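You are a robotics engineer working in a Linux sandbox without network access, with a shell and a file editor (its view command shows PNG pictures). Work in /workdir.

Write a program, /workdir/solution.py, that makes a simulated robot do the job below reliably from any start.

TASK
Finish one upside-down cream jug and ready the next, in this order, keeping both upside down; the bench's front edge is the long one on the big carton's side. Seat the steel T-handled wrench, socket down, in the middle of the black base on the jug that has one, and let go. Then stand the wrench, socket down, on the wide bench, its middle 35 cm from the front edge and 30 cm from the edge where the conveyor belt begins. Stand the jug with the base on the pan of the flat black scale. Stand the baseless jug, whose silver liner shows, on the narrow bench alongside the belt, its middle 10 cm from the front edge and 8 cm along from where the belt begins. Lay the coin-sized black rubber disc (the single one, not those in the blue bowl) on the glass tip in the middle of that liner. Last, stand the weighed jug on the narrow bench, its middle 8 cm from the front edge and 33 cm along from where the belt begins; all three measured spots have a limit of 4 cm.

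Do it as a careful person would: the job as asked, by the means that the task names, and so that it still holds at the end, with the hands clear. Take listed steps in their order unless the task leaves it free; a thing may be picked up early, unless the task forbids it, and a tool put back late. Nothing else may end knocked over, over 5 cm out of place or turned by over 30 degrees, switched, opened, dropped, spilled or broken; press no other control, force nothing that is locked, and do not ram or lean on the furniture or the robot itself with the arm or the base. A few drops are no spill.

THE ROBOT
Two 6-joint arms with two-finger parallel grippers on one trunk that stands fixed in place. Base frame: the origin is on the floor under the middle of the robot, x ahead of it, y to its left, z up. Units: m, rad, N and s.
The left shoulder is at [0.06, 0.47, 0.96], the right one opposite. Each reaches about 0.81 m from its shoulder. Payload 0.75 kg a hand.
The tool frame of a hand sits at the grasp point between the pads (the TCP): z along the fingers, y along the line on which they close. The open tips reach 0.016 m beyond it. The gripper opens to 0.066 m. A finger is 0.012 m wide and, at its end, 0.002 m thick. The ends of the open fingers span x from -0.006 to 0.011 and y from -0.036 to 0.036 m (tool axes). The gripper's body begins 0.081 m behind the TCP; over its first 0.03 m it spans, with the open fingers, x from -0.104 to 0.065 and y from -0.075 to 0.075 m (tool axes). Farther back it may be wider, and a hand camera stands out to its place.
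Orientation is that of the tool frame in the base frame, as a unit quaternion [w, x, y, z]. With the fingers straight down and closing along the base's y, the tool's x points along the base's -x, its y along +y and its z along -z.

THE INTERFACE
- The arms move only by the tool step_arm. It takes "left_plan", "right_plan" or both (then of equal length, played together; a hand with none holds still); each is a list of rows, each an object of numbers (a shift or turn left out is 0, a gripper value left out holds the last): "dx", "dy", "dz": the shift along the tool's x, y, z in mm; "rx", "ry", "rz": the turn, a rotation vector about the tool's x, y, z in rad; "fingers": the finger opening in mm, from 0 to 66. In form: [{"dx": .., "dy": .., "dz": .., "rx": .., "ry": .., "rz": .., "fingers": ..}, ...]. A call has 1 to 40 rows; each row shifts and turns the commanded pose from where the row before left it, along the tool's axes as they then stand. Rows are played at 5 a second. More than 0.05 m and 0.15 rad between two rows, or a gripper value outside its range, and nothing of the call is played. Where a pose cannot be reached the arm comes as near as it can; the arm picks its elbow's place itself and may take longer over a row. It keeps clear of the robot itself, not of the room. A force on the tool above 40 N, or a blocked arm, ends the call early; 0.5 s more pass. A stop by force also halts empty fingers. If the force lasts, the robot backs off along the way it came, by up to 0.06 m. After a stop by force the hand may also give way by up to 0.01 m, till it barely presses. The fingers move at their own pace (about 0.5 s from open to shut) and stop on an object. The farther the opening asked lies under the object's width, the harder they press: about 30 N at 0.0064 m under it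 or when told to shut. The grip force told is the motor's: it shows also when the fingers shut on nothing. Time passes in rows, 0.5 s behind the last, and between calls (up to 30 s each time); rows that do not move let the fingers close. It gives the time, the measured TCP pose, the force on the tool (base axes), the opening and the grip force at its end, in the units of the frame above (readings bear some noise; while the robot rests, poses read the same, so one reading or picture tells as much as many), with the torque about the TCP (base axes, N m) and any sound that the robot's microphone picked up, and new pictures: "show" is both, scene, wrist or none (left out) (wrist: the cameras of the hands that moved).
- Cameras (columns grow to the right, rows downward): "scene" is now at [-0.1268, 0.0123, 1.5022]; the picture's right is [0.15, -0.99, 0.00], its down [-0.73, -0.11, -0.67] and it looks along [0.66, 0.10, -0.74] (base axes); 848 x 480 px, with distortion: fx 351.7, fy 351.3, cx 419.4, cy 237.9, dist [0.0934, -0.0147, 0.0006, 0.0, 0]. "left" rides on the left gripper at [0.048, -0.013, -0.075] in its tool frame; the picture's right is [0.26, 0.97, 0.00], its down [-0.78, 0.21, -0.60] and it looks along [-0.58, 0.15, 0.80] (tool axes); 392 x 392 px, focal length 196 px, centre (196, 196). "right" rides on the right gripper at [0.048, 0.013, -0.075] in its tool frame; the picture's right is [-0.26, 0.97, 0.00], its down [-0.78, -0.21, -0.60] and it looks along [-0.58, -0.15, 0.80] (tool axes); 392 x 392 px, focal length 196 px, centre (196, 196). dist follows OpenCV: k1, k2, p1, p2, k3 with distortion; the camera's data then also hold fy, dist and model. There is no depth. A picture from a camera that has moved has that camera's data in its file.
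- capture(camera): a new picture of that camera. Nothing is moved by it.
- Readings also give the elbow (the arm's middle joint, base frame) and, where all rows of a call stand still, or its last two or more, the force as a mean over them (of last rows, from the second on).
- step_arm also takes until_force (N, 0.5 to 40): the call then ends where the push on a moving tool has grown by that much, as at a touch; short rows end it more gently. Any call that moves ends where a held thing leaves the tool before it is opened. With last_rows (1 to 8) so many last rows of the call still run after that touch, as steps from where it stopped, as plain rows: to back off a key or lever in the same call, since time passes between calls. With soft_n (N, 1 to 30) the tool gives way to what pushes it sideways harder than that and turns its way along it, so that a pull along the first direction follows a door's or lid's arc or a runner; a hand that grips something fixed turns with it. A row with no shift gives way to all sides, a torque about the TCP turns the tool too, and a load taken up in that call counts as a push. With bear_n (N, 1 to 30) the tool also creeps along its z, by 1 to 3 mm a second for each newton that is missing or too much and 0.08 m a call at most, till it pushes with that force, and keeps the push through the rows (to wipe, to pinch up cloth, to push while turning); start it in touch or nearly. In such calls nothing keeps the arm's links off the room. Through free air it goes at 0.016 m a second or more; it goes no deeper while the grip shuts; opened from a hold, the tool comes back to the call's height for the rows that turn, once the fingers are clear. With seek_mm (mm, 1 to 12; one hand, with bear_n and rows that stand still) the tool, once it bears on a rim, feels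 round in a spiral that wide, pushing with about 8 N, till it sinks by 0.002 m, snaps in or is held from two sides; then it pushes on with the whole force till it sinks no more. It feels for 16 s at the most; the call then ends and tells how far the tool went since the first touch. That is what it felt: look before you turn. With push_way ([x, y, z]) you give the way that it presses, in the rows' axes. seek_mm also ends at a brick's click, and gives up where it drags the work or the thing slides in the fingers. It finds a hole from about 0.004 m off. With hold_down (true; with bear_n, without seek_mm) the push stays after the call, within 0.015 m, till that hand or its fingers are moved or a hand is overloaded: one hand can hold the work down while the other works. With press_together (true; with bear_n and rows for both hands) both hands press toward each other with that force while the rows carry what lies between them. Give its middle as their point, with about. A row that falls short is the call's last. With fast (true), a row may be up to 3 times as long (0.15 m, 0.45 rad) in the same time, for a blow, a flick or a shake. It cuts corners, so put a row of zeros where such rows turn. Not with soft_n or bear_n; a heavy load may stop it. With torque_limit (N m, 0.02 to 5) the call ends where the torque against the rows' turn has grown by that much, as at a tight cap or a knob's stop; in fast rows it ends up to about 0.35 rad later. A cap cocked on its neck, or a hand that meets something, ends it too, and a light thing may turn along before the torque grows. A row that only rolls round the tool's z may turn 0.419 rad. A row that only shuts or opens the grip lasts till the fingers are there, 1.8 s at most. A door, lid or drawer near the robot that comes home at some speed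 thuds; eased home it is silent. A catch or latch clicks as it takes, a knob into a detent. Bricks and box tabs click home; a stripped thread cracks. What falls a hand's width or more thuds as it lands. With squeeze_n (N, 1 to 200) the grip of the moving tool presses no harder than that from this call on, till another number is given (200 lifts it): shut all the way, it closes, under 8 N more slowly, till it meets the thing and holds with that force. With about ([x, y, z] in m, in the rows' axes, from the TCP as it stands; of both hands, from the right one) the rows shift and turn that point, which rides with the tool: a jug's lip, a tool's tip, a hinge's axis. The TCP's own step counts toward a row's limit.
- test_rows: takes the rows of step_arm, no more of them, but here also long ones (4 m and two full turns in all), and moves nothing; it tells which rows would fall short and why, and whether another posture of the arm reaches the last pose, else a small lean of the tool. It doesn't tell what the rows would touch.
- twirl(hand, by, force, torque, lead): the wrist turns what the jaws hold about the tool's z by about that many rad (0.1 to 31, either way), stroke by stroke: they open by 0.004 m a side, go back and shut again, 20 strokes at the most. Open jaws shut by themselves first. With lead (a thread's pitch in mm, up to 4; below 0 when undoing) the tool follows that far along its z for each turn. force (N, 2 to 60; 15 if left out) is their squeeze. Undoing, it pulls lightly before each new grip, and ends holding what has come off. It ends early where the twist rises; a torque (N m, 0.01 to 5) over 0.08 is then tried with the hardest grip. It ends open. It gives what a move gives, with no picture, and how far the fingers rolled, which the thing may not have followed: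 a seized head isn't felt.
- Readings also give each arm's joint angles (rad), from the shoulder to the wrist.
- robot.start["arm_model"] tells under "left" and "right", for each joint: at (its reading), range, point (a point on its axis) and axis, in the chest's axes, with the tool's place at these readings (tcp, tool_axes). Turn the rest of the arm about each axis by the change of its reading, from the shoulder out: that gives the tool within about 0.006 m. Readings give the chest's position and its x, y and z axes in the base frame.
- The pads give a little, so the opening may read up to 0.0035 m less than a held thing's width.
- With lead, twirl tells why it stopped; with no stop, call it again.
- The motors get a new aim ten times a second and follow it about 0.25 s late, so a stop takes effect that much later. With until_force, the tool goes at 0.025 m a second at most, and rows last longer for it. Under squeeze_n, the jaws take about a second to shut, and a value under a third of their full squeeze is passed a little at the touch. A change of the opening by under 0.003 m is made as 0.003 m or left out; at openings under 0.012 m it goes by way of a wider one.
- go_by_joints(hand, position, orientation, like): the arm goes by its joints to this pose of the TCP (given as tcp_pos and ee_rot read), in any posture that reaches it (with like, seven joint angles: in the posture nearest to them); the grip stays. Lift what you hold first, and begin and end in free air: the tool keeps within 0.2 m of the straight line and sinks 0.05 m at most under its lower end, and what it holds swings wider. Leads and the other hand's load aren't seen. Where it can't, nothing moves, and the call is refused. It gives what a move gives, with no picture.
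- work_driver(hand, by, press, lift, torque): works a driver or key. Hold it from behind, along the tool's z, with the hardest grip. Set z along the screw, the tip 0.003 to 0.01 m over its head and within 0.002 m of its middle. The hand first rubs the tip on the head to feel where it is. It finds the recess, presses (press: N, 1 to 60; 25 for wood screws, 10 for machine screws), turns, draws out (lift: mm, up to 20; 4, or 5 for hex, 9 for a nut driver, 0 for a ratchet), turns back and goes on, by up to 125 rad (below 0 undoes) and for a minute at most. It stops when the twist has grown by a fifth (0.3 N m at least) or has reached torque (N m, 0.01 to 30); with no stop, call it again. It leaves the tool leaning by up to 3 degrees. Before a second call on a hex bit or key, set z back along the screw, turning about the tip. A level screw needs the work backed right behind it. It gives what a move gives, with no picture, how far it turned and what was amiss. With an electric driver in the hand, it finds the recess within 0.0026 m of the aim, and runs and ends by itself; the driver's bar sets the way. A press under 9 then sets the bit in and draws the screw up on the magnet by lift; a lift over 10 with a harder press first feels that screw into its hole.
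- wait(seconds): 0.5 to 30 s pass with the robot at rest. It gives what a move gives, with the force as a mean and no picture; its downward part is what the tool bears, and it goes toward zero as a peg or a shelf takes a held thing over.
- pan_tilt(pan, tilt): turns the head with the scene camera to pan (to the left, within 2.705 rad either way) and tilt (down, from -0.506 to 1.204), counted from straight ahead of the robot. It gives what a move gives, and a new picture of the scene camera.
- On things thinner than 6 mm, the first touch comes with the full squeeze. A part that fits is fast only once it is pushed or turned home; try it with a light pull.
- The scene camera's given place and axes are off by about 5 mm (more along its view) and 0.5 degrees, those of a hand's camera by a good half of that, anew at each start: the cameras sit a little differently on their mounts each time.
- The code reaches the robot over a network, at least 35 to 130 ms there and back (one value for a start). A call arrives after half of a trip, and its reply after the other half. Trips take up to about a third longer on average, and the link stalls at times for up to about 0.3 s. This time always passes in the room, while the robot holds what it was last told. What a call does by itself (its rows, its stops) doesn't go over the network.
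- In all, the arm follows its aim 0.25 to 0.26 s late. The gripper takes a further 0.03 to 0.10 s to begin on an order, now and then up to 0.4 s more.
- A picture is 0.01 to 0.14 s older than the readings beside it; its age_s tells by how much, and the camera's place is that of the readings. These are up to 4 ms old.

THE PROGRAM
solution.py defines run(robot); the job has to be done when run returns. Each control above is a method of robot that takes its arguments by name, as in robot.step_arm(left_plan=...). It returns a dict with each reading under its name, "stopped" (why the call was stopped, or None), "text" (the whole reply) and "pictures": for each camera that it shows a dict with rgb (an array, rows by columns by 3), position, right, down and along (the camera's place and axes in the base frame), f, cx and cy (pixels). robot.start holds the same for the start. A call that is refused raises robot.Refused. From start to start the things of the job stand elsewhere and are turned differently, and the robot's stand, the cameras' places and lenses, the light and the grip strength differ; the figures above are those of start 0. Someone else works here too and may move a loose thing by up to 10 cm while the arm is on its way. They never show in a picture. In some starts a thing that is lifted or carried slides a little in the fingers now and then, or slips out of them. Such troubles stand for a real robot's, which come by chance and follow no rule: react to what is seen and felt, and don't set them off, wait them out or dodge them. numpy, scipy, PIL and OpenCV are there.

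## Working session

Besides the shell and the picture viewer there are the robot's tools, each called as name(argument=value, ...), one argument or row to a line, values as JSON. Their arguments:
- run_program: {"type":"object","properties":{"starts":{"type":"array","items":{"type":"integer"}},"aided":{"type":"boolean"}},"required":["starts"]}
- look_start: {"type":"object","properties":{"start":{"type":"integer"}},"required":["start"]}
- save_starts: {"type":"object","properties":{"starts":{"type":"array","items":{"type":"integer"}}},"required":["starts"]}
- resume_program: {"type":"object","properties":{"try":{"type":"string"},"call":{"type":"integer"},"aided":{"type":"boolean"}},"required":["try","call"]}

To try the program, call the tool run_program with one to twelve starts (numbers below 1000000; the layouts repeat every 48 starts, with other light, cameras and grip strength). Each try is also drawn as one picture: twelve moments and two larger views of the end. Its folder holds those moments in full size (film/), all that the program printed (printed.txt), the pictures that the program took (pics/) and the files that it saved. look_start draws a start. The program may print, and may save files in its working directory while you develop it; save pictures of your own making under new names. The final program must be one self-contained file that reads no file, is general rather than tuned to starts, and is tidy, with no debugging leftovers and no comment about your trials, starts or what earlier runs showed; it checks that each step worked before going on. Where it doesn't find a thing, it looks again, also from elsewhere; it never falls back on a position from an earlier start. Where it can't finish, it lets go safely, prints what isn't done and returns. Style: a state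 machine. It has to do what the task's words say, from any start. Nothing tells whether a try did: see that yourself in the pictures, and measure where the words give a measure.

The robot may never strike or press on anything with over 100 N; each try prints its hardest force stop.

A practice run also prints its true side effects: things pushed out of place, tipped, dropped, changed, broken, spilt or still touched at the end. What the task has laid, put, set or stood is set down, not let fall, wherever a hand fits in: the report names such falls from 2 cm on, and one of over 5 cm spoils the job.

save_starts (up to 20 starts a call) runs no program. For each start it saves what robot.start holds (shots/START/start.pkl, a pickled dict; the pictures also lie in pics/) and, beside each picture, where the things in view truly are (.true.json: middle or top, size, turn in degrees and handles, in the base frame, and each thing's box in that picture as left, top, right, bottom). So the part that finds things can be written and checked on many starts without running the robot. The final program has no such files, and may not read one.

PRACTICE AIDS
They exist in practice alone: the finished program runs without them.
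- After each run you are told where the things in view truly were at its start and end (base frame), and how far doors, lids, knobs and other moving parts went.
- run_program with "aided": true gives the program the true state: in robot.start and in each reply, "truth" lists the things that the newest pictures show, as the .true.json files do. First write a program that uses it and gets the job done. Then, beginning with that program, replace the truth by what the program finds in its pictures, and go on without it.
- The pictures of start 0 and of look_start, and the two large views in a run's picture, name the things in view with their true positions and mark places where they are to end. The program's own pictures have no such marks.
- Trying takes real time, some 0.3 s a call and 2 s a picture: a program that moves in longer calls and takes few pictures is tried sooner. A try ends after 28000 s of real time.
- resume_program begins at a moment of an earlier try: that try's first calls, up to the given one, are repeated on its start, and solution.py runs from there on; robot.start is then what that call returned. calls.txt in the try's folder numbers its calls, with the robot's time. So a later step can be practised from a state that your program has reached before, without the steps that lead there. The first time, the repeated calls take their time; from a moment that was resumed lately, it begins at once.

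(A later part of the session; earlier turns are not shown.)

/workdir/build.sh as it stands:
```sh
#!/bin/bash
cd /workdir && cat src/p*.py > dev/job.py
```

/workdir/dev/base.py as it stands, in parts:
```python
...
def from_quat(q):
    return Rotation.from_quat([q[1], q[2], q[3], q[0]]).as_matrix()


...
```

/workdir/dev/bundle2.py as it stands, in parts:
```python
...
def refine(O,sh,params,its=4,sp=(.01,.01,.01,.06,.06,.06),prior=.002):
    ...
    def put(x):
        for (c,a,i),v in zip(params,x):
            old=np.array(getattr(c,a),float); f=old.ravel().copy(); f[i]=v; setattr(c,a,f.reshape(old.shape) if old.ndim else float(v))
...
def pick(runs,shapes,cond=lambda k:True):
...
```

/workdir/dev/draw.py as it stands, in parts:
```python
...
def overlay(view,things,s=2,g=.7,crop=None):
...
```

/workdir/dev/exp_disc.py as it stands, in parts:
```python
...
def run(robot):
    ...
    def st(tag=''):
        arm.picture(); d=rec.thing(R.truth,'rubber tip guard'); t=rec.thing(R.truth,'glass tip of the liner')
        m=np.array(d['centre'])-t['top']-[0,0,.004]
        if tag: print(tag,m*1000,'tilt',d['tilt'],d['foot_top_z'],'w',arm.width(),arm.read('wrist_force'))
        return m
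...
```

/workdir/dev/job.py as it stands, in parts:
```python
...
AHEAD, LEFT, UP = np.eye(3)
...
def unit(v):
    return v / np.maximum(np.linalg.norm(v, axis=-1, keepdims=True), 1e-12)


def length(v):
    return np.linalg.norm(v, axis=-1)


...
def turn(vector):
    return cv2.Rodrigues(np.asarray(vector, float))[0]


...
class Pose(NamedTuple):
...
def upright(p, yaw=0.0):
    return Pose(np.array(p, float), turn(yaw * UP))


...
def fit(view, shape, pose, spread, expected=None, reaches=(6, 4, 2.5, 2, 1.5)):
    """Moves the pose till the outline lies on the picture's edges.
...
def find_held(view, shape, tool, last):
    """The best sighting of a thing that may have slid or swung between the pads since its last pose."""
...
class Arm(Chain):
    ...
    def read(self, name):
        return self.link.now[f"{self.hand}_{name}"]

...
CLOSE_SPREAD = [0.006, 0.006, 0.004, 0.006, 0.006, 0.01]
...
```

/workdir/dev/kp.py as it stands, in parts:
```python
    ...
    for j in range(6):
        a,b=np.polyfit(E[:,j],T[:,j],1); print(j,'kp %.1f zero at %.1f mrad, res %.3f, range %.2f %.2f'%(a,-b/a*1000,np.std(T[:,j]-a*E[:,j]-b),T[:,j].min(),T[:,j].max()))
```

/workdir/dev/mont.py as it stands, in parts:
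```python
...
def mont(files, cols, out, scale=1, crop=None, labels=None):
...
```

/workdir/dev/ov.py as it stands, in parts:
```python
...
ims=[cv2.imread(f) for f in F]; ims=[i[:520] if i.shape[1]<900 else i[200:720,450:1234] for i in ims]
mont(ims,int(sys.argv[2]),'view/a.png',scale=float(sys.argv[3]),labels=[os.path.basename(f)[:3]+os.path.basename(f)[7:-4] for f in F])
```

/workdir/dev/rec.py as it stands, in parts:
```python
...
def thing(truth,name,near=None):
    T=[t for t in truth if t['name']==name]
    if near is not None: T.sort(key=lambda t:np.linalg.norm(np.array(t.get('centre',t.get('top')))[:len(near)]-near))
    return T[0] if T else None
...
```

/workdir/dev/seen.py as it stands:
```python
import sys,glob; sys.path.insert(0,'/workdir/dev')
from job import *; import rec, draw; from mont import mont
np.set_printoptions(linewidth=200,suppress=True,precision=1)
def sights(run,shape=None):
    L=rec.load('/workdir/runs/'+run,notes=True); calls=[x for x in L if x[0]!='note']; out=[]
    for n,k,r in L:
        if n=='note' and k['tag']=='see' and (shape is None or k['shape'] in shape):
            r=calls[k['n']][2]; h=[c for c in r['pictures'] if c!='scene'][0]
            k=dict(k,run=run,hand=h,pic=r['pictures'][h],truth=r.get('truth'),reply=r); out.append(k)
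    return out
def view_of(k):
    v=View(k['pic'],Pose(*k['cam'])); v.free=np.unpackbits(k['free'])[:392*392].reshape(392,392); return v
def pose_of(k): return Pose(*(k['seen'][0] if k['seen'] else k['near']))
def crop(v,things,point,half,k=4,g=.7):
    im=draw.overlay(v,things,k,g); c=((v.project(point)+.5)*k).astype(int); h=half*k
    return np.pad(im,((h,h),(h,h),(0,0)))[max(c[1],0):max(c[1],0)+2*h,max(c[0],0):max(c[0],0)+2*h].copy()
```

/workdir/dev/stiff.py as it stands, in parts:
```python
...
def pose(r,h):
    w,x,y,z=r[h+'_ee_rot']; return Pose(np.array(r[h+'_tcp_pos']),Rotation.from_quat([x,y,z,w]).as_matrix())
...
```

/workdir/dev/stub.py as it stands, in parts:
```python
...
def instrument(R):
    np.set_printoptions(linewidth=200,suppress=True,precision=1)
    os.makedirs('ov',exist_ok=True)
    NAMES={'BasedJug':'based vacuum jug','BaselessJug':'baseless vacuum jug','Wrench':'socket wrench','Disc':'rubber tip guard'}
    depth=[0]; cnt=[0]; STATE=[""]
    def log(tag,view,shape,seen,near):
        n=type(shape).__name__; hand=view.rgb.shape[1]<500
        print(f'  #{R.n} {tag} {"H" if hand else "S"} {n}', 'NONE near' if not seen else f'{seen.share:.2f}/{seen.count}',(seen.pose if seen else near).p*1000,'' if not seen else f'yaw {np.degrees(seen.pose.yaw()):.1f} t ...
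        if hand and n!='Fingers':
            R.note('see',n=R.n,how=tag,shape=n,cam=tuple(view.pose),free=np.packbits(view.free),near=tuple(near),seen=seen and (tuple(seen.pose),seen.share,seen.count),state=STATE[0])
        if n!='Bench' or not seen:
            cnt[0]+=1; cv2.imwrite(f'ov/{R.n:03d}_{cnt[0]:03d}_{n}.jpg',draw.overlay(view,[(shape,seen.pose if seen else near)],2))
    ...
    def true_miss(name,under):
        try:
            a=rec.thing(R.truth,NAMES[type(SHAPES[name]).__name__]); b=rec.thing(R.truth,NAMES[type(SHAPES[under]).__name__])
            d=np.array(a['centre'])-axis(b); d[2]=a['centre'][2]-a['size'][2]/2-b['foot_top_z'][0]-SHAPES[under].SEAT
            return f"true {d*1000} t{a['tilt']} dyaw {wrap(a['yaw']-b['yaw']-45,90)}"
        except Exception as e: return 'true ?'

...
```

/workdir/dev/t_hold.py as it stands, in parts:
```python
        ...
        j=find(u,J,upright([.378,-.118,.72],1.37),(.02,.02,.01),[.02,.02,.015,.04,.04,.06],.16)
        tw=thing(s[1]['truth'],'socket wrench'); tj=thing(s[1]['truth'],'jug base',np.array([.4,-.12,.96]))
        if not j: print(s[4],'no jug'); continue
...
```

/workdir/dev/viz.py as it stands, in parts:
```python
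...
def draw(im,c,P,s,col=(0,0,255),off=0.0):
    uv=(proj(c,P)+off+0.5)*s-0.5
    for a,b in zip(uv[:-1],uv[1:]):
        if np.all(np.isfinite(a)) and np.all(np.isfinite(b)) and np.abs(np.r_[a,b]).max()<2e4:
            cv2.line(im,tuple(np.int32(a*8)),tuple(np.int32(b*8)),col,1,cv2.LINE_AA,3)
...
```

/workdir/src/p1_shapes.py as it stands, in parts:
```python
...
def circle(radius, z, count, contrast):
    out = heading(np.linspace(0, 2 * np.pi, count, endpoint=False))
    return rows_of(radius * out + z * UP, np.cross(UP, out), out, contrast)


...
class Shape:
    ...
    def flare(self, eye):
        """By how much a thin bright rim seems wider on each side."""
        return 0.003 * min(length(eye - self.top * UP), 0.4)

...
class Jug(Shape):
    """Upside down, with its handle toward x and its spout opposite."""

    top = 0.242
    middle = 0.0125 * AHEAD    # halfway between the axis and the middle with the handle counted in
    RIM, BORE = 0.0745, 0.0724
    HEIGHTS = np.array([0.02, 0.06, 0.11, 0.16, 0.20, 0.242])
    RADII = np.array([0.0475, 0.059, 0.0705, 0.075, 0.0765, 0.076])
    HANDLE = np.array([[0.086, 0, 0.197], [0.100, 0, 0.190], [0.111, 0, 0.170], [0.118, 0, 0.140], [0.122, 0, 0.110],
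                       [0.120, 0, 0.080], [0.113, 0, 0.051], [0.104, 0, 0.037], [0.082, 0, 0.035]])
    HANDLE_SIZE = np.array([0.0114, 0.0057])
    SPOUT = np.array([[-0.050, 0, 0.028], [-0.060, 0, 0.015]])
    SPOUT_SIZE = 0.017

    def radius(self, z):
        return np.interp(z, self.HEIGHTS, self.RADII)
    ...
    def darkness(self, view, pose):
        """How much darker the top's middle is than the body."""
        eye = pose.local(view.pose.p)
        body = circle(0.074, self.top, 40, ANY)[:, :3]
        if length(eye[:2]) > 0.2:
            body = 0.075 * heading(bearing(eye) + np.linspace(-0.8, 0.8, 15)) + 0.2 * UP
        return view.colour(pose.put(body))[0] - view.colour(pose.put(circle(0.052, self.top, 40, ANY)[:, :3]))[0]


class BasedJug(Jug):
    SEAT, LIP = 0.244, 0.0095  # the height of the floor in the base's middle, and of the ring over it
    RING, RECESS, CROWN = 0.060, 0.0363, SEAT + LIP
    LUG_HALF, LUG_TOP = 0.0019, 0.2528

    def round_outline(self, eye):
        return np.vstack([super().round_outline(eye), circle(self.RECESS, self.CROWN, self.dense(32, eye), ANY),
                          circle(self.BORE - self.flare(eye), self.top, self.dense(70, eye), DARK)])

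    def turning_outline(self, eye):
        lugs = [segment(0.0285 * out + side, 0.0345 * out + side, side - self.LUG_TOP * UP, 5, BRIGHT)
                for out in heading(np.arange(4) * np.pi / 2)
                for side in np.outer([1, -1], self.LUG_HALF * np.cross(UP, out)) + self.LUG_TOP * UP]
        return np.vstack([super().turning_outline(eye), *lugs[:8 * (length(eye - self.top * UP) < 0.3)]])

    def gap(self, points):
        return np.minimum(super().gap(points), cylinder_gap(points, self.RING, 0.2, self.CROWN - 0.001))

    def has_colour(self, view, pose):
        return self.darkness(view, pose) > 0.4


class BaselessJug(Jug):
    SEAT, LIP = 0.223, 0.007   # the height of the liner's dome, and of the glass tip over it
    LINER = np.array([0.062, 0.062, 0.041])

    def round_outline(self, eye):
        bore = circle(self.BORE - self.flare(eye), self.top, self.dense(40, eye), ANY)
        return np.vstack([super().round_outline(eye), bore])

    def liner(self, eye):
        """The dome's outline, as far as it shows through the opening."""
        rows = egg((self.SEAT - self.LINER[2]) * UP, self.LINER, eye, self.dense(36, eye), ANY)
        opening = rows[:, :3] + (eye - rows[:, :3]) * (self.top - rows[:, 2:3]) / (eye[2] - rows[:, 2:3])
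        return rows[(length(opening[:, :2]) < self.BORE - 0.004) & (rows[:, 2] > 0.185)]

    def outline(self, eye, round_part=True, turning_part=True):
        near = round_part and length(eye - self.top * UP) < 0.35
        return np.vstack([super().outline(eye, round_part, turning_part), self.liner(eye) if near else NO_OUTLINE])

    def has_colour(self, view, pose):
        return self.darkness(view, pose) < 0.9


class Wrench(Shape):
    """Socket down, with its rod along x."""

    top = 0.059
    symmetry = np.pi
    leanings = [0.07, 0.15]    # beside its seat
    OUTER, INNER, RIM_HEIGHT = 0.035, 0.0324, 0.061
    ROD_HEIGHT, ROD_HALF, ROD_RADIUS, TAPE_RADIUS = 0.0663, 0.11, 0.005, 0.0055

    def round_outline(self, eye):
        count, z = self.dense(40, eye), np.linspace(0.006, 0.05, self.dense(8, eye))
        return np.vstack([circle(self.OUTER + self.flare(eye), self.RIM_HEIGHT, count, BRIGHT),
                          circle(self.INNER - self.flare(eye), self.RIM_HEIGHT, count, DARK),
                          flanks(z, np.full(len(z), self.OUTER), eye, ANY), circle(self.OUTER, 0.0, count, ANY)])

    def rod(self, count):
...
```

```bash
cd /workdir && sed -i 's/0.035, 0.0324, 0.061$/0.035, 0.0323, 0.0604/; s/0.0663, 0.11, 0.005, 0.0055/0.0663, 0.11, 0.0048, 0.0061/; s/    top = 0.059/    top = 0.06/; s/return 0.003 \* min(length(eye - self.top/return 0.002 * min(length(eye - self.top/' src/p1_shapes.py && ./build.sh && cat > dev/pairs.py <<'E'
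from bundle2 import *
NAMES={'BasedJug':'based vacuum jug','BaselessJug':'baseless vacuum jug','Wrench':'socket wrench','Disc':'rubber tip guard'}
def pairs(runs,a,b,cond=lambda k:True):
    out=[]
    for r in runs:
        S=sights(r,[a,b])
        for n in sorted({k['n'] for k in S}):
            A=[k for k in S if k['n']==n and k['shape']==a and k['seen']]; B=[k for k in S if k['n']==n and k['shape']==b and k['seen']]
            if A and B and cond(A[0]):
                A,B=A[0],B[0]; ta,tb=rec.thing(A['truth'],NAMES[a]),rec.thing(A['truth'],NAMES[b])
                if not(ta and tb): continue
                T=[t for t in A['truth'] if t['name'] in('jug base','glass tip of the liner') and length(np.array(t.get('centre',t.get('top')))[:2]-tb['centre'][:2])<.04]
                ax=np.array(T[0].get('centre',T[0].get('top'))) if T else upright(tb['centre'],np.radians(tb['yaw'])).put(np.array([-.025,0,0]))
                ax=(ax+upright(tb['centre'],np.radians(tb['yaw'])).put(np.array([-.025,0,0])))/2; ax[2]=tb['foot_top_z'][0]
                for k in(A,B): k['v']=view_of(k); k['P']=pose_of(k)
                out.append((A,B,np.array(ta['centre'])-ax,ta['tilt'],ta['size'][2]/2))
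    return out
def report(Pp,sa,sb,spa,spb,verbose=True):
    E=[]
    for A,B,d,tilt,h in Pp:
        fa=fit(A['v'],sa,A['P'],spa,reaches=(5,4,3,2,1.5)); fa=fit(A['v'],sa,fa.pose,spa,reaches=(2,1.5)); fb=fit(B['v'],sb,B['P'],spb,reaches=(4,3,2,1.5))
        J=fb.pose; est=turn(-J.tilt())@(fa.pose.put(h*UP)-J.p); fw=unit((J.p-A['v'].pose.p)*[1,1,0]); F=np.array([fw,np.cross(UP,fw),UP])
        rel=F@(fa.pose.tilt()-J.tilt()); e=F@(est-d)*1000; E.append([*e,np.degrees(length(rel))-tilt])
        A['f'],B['f']=fa,fb
        if verbose: print(A['run'][-7:],A['n'],A['how'],'%.2f %.2f'%(fa.share,fb.share),'err fwd/side/up',e,'rel tilt',np.degrees(rel[:2]),'true',tilt,'jug tilt',np.degrees(F@J.tilt())[:2])
    E=np.array(E); print('mean',E.mean(0),'sd',E.std(0)); return E
E
cat > /tmp/t10.py <<'E'
from pairs import *
R=['019_start0','019_start1','019_start2','019_start4']
Pp=pairs(R,'Wrench','BasedJug',lambda k:k['n']<70 and k['n'] not in range(22,27))
ro=Wrench.round_outline
class W2(Wrench):
    def round_outline(s,eye): 
        r=ro(s,eye); return r[r[:,2]>.012]
sw=[.004,.004,.004,.06,.06,.04]
report(Pp,W2(),BasedJug(),sw,[.006,.006,.004,.02,.02,.01])
report(Pp,W2(),BasedJug(),sw,CLOSE_SPREAD,0)
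report(Pp,Wrench(),BasedJug(),sw,CLOSE_SPREAD,0)
E
time ./py /tmp/t10.py
```

```text
_start0 28 held 0.82 0.93 err fwd/side/up [ 1.8  0.4 -3.2] rel tilt [ 1.5 -0.4] true 2 jug tilt [-1.7  0.4]
_start0 30 held 0.84 0.92 err fwd/side/up [ 2.2  0.3 -3.9] rel tilt [ 1.4 -0.2] true 2 jug tilt [-1.5  0.2]
_start0 32 held 0.84 0.84 err fwd/side/up [ 2.1  0.4 -3.1] rel tilt [ 1.6 -0.8] true 3 jug tilt [-1.4 -0. ]
_start0 35 held 0.78 0.90 err fwd/side/up [ 2.5  0.5 -3.8] rel tilt [ 1.2 -0.5] true 2 jug tilt [-1.3  0.3]
_start0 37 held 0.84 0.91 err fwd/side/up [ 2.6  0.8 -3.7] rel tilt [ 1.6 -0.8] true 3 jug tilt [-1.3  0.3]
_start0 45 rest 0.89 0.90 err fwd/side/up [ 2.5  0.1 -5.2] rel tilt [-0.4  1.6] true 0 jug tilt [-1.2  0.1]
_start0 47 rest 0.82 0.86 err fwd/side/up [ 0.3  0.2 -4.5] rel tilt [-1.2  2.7] true 0 jug tilt [-0.9  0.5]
_start1 27 held 0.81 0.74 err fwd/side/up [-1.5  2.1 -2.5] rel tilt [ 1.5 -2.1] true 2 jug tilt [-1.4  1.4]
_start1 29 held 0.84 0.79 err fwd/side/up [ 1.9  0.7 -2.8] rel tilt [2.2 0.7] true 2 jug tilt [-2.3 -0.7]
_start1 31 held 0.83 0.82 err fwd/side/up [ 2.3  0.5 -2.7] rel tilt [2.1 0.8] true 2 jug tilt [-2.3 -0.8]
_start1 33 held 0.84 0.77 err fwd/side/up [ 1.9  0.2 -3.1] rel tilt [2.4 0.7] true 3 jug tilt [-2.2 -0.8]
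_start1 41 rest 0.80 0.83 err fwd/side/up [ 1.9  1.3 -4.3] rel tilt [-0.5  0.9] true 0 jug tilt [-1.6 -0.5]
_start1 43 rest 0.76 0.80 err fwd/side/up [ 1.6  1.6 -5.2] rel tilt [-1.6  1.1] true 0 jug tilt [-0.9 -0.3]
_start2 28 held 0.57 0.87 err fwd/side/up [ 2.8  0.5 -2.1] rel tilt [2.8 0.5] true 4 jug tilt [-1.9 -0.4]
_start2 30 held 0.52 0.82 err fwd/side/up [ 2.4  0.4 -2.2] rel tilt [2.2 1.9] true 3 jug tilt [-1.9 -0.3]
_start2 32 held 0.47 0.83 err fwd/side/up [ 1.1  1.  -0.4] rel tilt [3.7 0.5] true 3 jug tilt [-1.9 -0.3]
_start2 34 held 0.48 0.78 err fwd/side/up [ 1.2  1.  -0.3] rel tilt [4.2 0.1] true 4 jug tilt [-1.9 -0.4]
_start2 43 rest 0.82 0.79 err fwd/side/up [ 2.5  1.2 -3.9] rel tilt [-0.7  0.8] true 0 jug tilt [-1.7 -0.2]
_start2 45 rest 0.88 0.82 err fwd/side/up [ 1.7  1.6 -5.4] rel tilt [-0.2  2. ] true 0 jug tilt [-1.1  0. ]
_start4 27 held 0.68 0.94 err fwd/side/up [ 1.3  0.1 -3.6] rel tilt [1.3 0.4] true 1 jug tilt [-0.9 -0.3]
_start4 29 held 0.77 0.93 err fwd/side/up [ 1.7  0.4 -3.2] rel tilt [0.5 0. ] true 1 jug tilt [-0.9 -0.4]
_start4 31 held 0.73 0.90 err fwd/side/up [ 2.   0.  -3.5] rel tilt [ 1.1 -0.3] true 2 jug tilt [-1.  -0.2]
_start4 34 held 0.74 0.91 err fwd/side/up [ 1.6  0.4 -2.9] rel tilt [ 0.7 -0.1] true 1 jug tilt [-0.8 -0.3]
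_start4 36 held 0.73 0.94 err fwd/side/up [ 1.7  1.  -3.4] rel tilt [ 0.8 -0. ] true 1 jug tilt [-0.7 -0.4]
_start4 38 held 0.70 0.93 err fwd/side/up [ 1.7  0.7 -3.2] rel tilt [ 0.6 -0.1] true 1 jug tilt [-0.8 -0.4]
_start4 40 held 0.74 0.92 err fwd/side/up [ 1.3  0.4 -3.3] rel tilt [0.6 0.3] true 1 jug tilt [-0.5 -0.3]
_start4 42 held 0.68 0.92 err fwd/side/up [ 1.8 -0.2 -3. ] rel tilt [ 1.1 -0.2] true 1 jug tilt [-0.8 -0.2]
_start4 44 held 0.76 0.88 err fwd/side/up [ 2.   0.4 -3.9] rel tilt [ 0.4 -0.1] true 1 jug tilt [-0.5 -0.3]
_start4 46 held 0.69 0.88 err fwd/side/up [ 0.6 -0.3 -3.5] rel tilt [1.6 1.6] true 3 jug tilt [-0.9  0.2]
_start4 49 held 0.67 0.92 err fwd/side/up [ 1.5  0.4 -3.1] rel tilt [ 2.5 -1.8] true 4 jug tilt [-1.  -0.3]
_start4 51 held 0.71 0.90 err fwd/side/up [ 2.1 -0.3 -3.8] rel tilt [0.6 0.1] true 1 jug tilt [-0.9 -0.3]
_start4 53 held 0.71 0.91 err fwd/side/up [ 1.9 -0.1 -3.4] rel tilt [ 1.  -0.1] true 2 jug tilt [-0.8 -0.3]
_start4 55 held 0.72 0.89 err fwd/side/up [ 1.9  0.3 -3.4] rel tilt [0.8 0.4] true 1 jug tilt [-0.9 -0.3]
_start4 57 held 0.71 0.86 err fwd/side/up [ 2.  -0.3 -3.2] rel tilt [1.4 0.3] true 1 jug tilt [-1.  -0.3]
_start4 65 rest 0.82 0.78 err fwd/side/up [ 1.8  0.5 -4.6] rel tilt [-0.2  1.7] true 0 jug tilt [-0.7 -0.4]
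_start4 67 rest 0.80 0.81 err fwd/side/up [-0.5  0.9 -5.1] rel tilt [-1.6  2.4] true 0 jug tilt [0.  0.3]
mean [ 1.7  0.5 -3.4  0.2] sd [0.8 0.5 1.1 1.1]
mean [ 1.6  1.3 -3.4 -0.2] sd [0.7 0.8 1.1 1.5]
mean [ 1.6  1.3 -3.3 -0.1] sd [0.9 0.8 1.3 1.3]
real	0m12.913s
user	0m12.360s
sys	0m0.564s
```

```bash
cd /workdir && cat > /tmp/t11.py <<'E'
from pairs import *
R=['019_start0','019_start1','019_start2','019_start4']
print([t for t in sights('019_start4',['BasedJug'])[0]['truth'] if t['name']=='jug base'][:1])
Pp=pairs(R,'Wrench','BasedJug',lambda k:k['n']<70 and k['n'] not in range(22,27))
Pp=[p for p in Pp if p[0]['run'][-1]!='4' or p[0]['n'] in(27,31,38,65,67)]
O=pick(R,['BasedJug'],lambda k:k['how']=='find' and (k['n']<70 or k['run'][-1] in '14'))
print(len(O))
Jug.RIM=.076; Jug.BORE*=1.02; BasedJug.RECESS*=1.02; Jug.RADII=Jug.RADII*1.02
B=BasedJug
refine(O,B(),[(Jug,'BORE',0),(B,'RECESS',0),(B,'CROWN',0),(B,'LUG_TOP',0),(B,'LUG_HALF',0)]+[(Jug,'RADII',i) for i in range(6)],5)
sw=[.004,.004,.004,.06,.06,.04]
report(Pp,Wrench(),B(),sw,[.006,.006,.004,.02,.02,.01])
ims=[draw.overlay(o['v'],[(B(),o['P'])],2)[:500] for o in O[::len(O)//4][:4]]
mont(ims,2,'view/a.png')
E
time ./py /tmp/t11.py
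```

```text
[{'name': 'jug base', 'centre': [0.378, -0.122, 0.96], 'size': [0.144, 0.144, 0.028], 'yaw': 78.0, 'tilt': 0, 'foot_top_z': [0.946, 0.974], 'handles': [[0.331, -0.112, 0.971], [0.425, -0.132, 0.971]]}]
39
0 39 share 0.848 ['BORE=73.61', 'RECESS=36.96', 'CROWN=253.08', 'LUG_TOP=252.14', 'LUG_HALF=1.86', 'RADII=48.45', 'RADII=59.97', 'RADII=71.33', 'RADII=75.69', 'RADII=77.42', 'RADII=77.11']
1 39 share 0.860 
2 39 share 0.861 
3 39 share 0.858 
4 39 share 0.857 ['BORE=73.59', 'RECESS=37.00', 'CROWN=252.94', 'LUG_TOP=251.99', 'LUG_HALF=1.84', 'RADII=48.45', 'RADII=60.14', 'RADII=71.08', 'RADII=75.32', 'RADII=77.00', 'RADII=77.41']
_start0 28 held 0.82 0.93 err fwd/side/up [ 0.6  0.1 -0.7] rel tilt [ 1.6 -0.8] true 2 jug tilt [-1.7  0.5]
_start0 30 held 0.83 0.91 err fwd/side/up [ 0.8  0.2 -1.3] rel tilt [ 1.5 -0.4] true 2 jug tilt [-1.4  0.4]
_start0 32 held 0.83 0.83 err fwd/side/up [ 1.   0.3 -0.5] rel tilt [ 1.7 -0.9] true 3 jug tilt [-1.4 -0. ]
_start0 35 held 0.78 0.93 err fwd/side/up [ 1.2  0.1 -1.3] rel tilt [ 1.4 -0.6] true 2 jug tilt [-1.4  0.5]
_start0 37 held 0.80 0.84 err fwd/side/up [ 1.8  0.5 -1.3] rel tilt [ 1.7 -0.6] true 3 jug tilt [-1.4  0.1]
_start0 45 rest 0.89 0.92 err fwd/side/up [ 1.4  0.1 -1.9] rel tilt [-0.3  1.2] true 0 jug tilt [-1.1  0.2]
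_start0 47 rest 0.82 0.86 err fwd/side/up [-0.4  0.2 -1.5] rel tilt [-1.   2.4] true 0 jug tilt [-0.8  0.7]
_start1 27 held 0.80 0.72 err fwd/side/up [-0.6  1.9 -0.1] rel tilt [ 1.5 -1. ] true 2 jug tilt [-1.4  0. ]
_start1 29 held 0.81 0.81 err fwd/side/up [ 0.5  0.4 -0.4] rel tilt [2.3 0.4] true 2 jug tilt [-2.4 -0.6]
_start1 31 held 0.81 0.83 err fwd/side/up [ 0.9  0.2 -0.3] rel tilt [2.2 0.5] true 2 jug tilt [-2.3 -0.7]
_start1 33 held 0.82 0.78 err fwd/side/up [ 0.6  0.1 -0.8] rel tilt [2.6 0.3] true 3 jug tilt [-2.2 -0.7]
_start1 41 rest 0.82 0.84 err fwd/side/up [ 0.4  1.1 -1.1] rel tilt [-0.7  0.9] true 0 jug tilt [-1.6 -0.5]
_start1 43 rest 0.77 0.84 err fwd/side/up [ 0.7  1.4 -2. ] rel tilt [-1.2  0.8] true 0 jug tilt [-1.1 -0.4]
_start2 28 held 0.56 0.87 err fwd/side/up [1.2 0.3 0.1] rel tilt [2.8 0.7] true 4 jug tilt [-1.9 -0.2]
_start2 30 held 0.59 0.85 err fwd/side/up [1.  0.5 0.2] rel tilt [2.5 1. ] true 3 jug tilt [-1.8 -0.1]
_start2 32 held 0.45 0.86 err fwd/side/up [-2.3  0.7  2.2] rel tilt [4.2 3.1] true 3 jug tilt [-2. -0.]
_start2 34 held 0.53 0.76 err fwd/side/up [-1.5  1.3  2.6] rel tilt [4.6 1.1] true 4 jug tilt [-1.9 -0.2]
_start2 43 rest 0.78 0.78 err fwd/side/up [ 0.6  1.  -0.9] rel tilt [-0.3  0.7] true 0 jug tilt [-1.8 -0. ]
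_start2 45 rest 0.88 0.80 err fwd/side/up [ 0.9  1.2 -2.3] rel tilt [-0.1  1.2] true 0 jug tilt [-1.3  0.2]
_start4 27 held 0.69 0.90 err fwd/side/up [ 0.2 -0.2 -1.2] rel tilt [1.5 0.3] true 1 jug tilt [-1.  -0.3]
_start4 31 held 0.76 0.91 err fwd/side/up [ 0.9 -0.3 -1.1] rel tilt [ 1.4 -0.5] true 2 jug tilt [-1.2 -0.2]
_start4 38 held 0.70 0.96 err fwd/side/up [ 0.5  0.5 -0.7] rel tilt [ 0.9 -0.2] true 1 jug tilt [-0.9 -0.2]
_start4 65 rest 0.81 0.81 err fwd/side/up [ 0.7  0.2 -1.4] rel tilt [-0.   1.4] true 0 jug tilt [-0.9 -0.5]
_start4 67 rest 0.78 0.89 err fwd/side/up [-0.9  1.  -1.9] rel tilt [-1.   1.8] true 0 jug tilt [0.1 0.3]
mean [ 0.4  0.5 -0.7  0.4] sd [0.9 0.5 1.1 1.1]
real	0m23.799s
user	0m23.146s
sys	0m0.736s
```

```bash
cd /workdir && python3 - <<'E'
f='src/p1_shapes.py'; s=open(f).read()
for a,b in (('RIM, BORE = 0.0745, 0.0724','RIM, BORE = 0.0763, 0.0739'),('[0.0475, 0.059, 0.0705, 0.075, 0.0765, 0.076]','[0.0485, 0.0603, 0.0713, 0.0756, 0.0773, 0.0777]'),
 ('0.060, 0.0363, SEAT + LIP','0.061, 0.0371, 0.2532'),('LUG_HALF, LUG_TOP = 0.0019, 0.2528','LUG_HALF, LUG_TOP = 0.0019, 0.2522'),('LINER = np.array([0.062, 0.062, 0.041])','LINER = np.array([0.0635, 0.0635, 0.042])'),
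 ('0.0285 * out + side, 0.0345 * out','0.029 * out + side, 0.0352 * out'),('circle(0.074, self.top, 40','circle(0.0755, self.top, 40'),('body = 0.075 * heading','body = 0.077 * heading')):
    assert a in s,a; s=s.replace(a,b)
open(f,'w').write(s)
E
./build.sh; cat > /tmp/t12.py <<'E'
from pairs import *
ims=[]
for run,ns in (('019_start2',(22,28,32)),('019_start4',(27,46,49))):
  S=sights(run,['Wrench'])
  for n in ns:
    k=[k for k in S if k['n']==n][0]; v=view_of(k); P=pose_of(k)
    w,x,y,z=k['reply']['right_ee_rot']; T=Pose(np.array(k['reply']['right_tcp_pos']),Rotation.from_quat([x,y,z,w]).as_matrix())
    f=find_held(v,Wrench(),T,P); print(n,k['seen'][1:],f[1:],(f.pose.put(.06*UP)-P.put(.06*UP))*1000)
    ims.append(draw.overlay(v,[(Wrench(),f.pose)],2)[:520,140:660])
mont(ims,3,'view/a.png')
E
./py /tmp/t12.py
```

```text
22 (np.float64(0.4409090909090909), 97) (np.float64(0.47391304347826085), 109) [-2.1 -4.4  2.1]
28 (np.float64(0.4481132075471698), 95) (np.float64(0.5927601809954751), 131) [ 1.5 -1.1 -2.9]
32 (np.float64(0.4511627906976744), 97) (np.float64(0.6036036036036037), 134) [ 2.5 -0.5 -3.4]
27 (np.float64(0.765625), 147) (np.float64(0.7157360406091371), 141) [-0.1 -0.  -1.3]
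46 (np.float64(0.7525773195876289), 146) (np.float64(0.764102564102564), 149) [-0.1  0.  -0.6]
49 (np.float64(0.7393617021276596), 139) (np.float64(0.6923076923076923), 135) [-0.   0.  -1.3]
```

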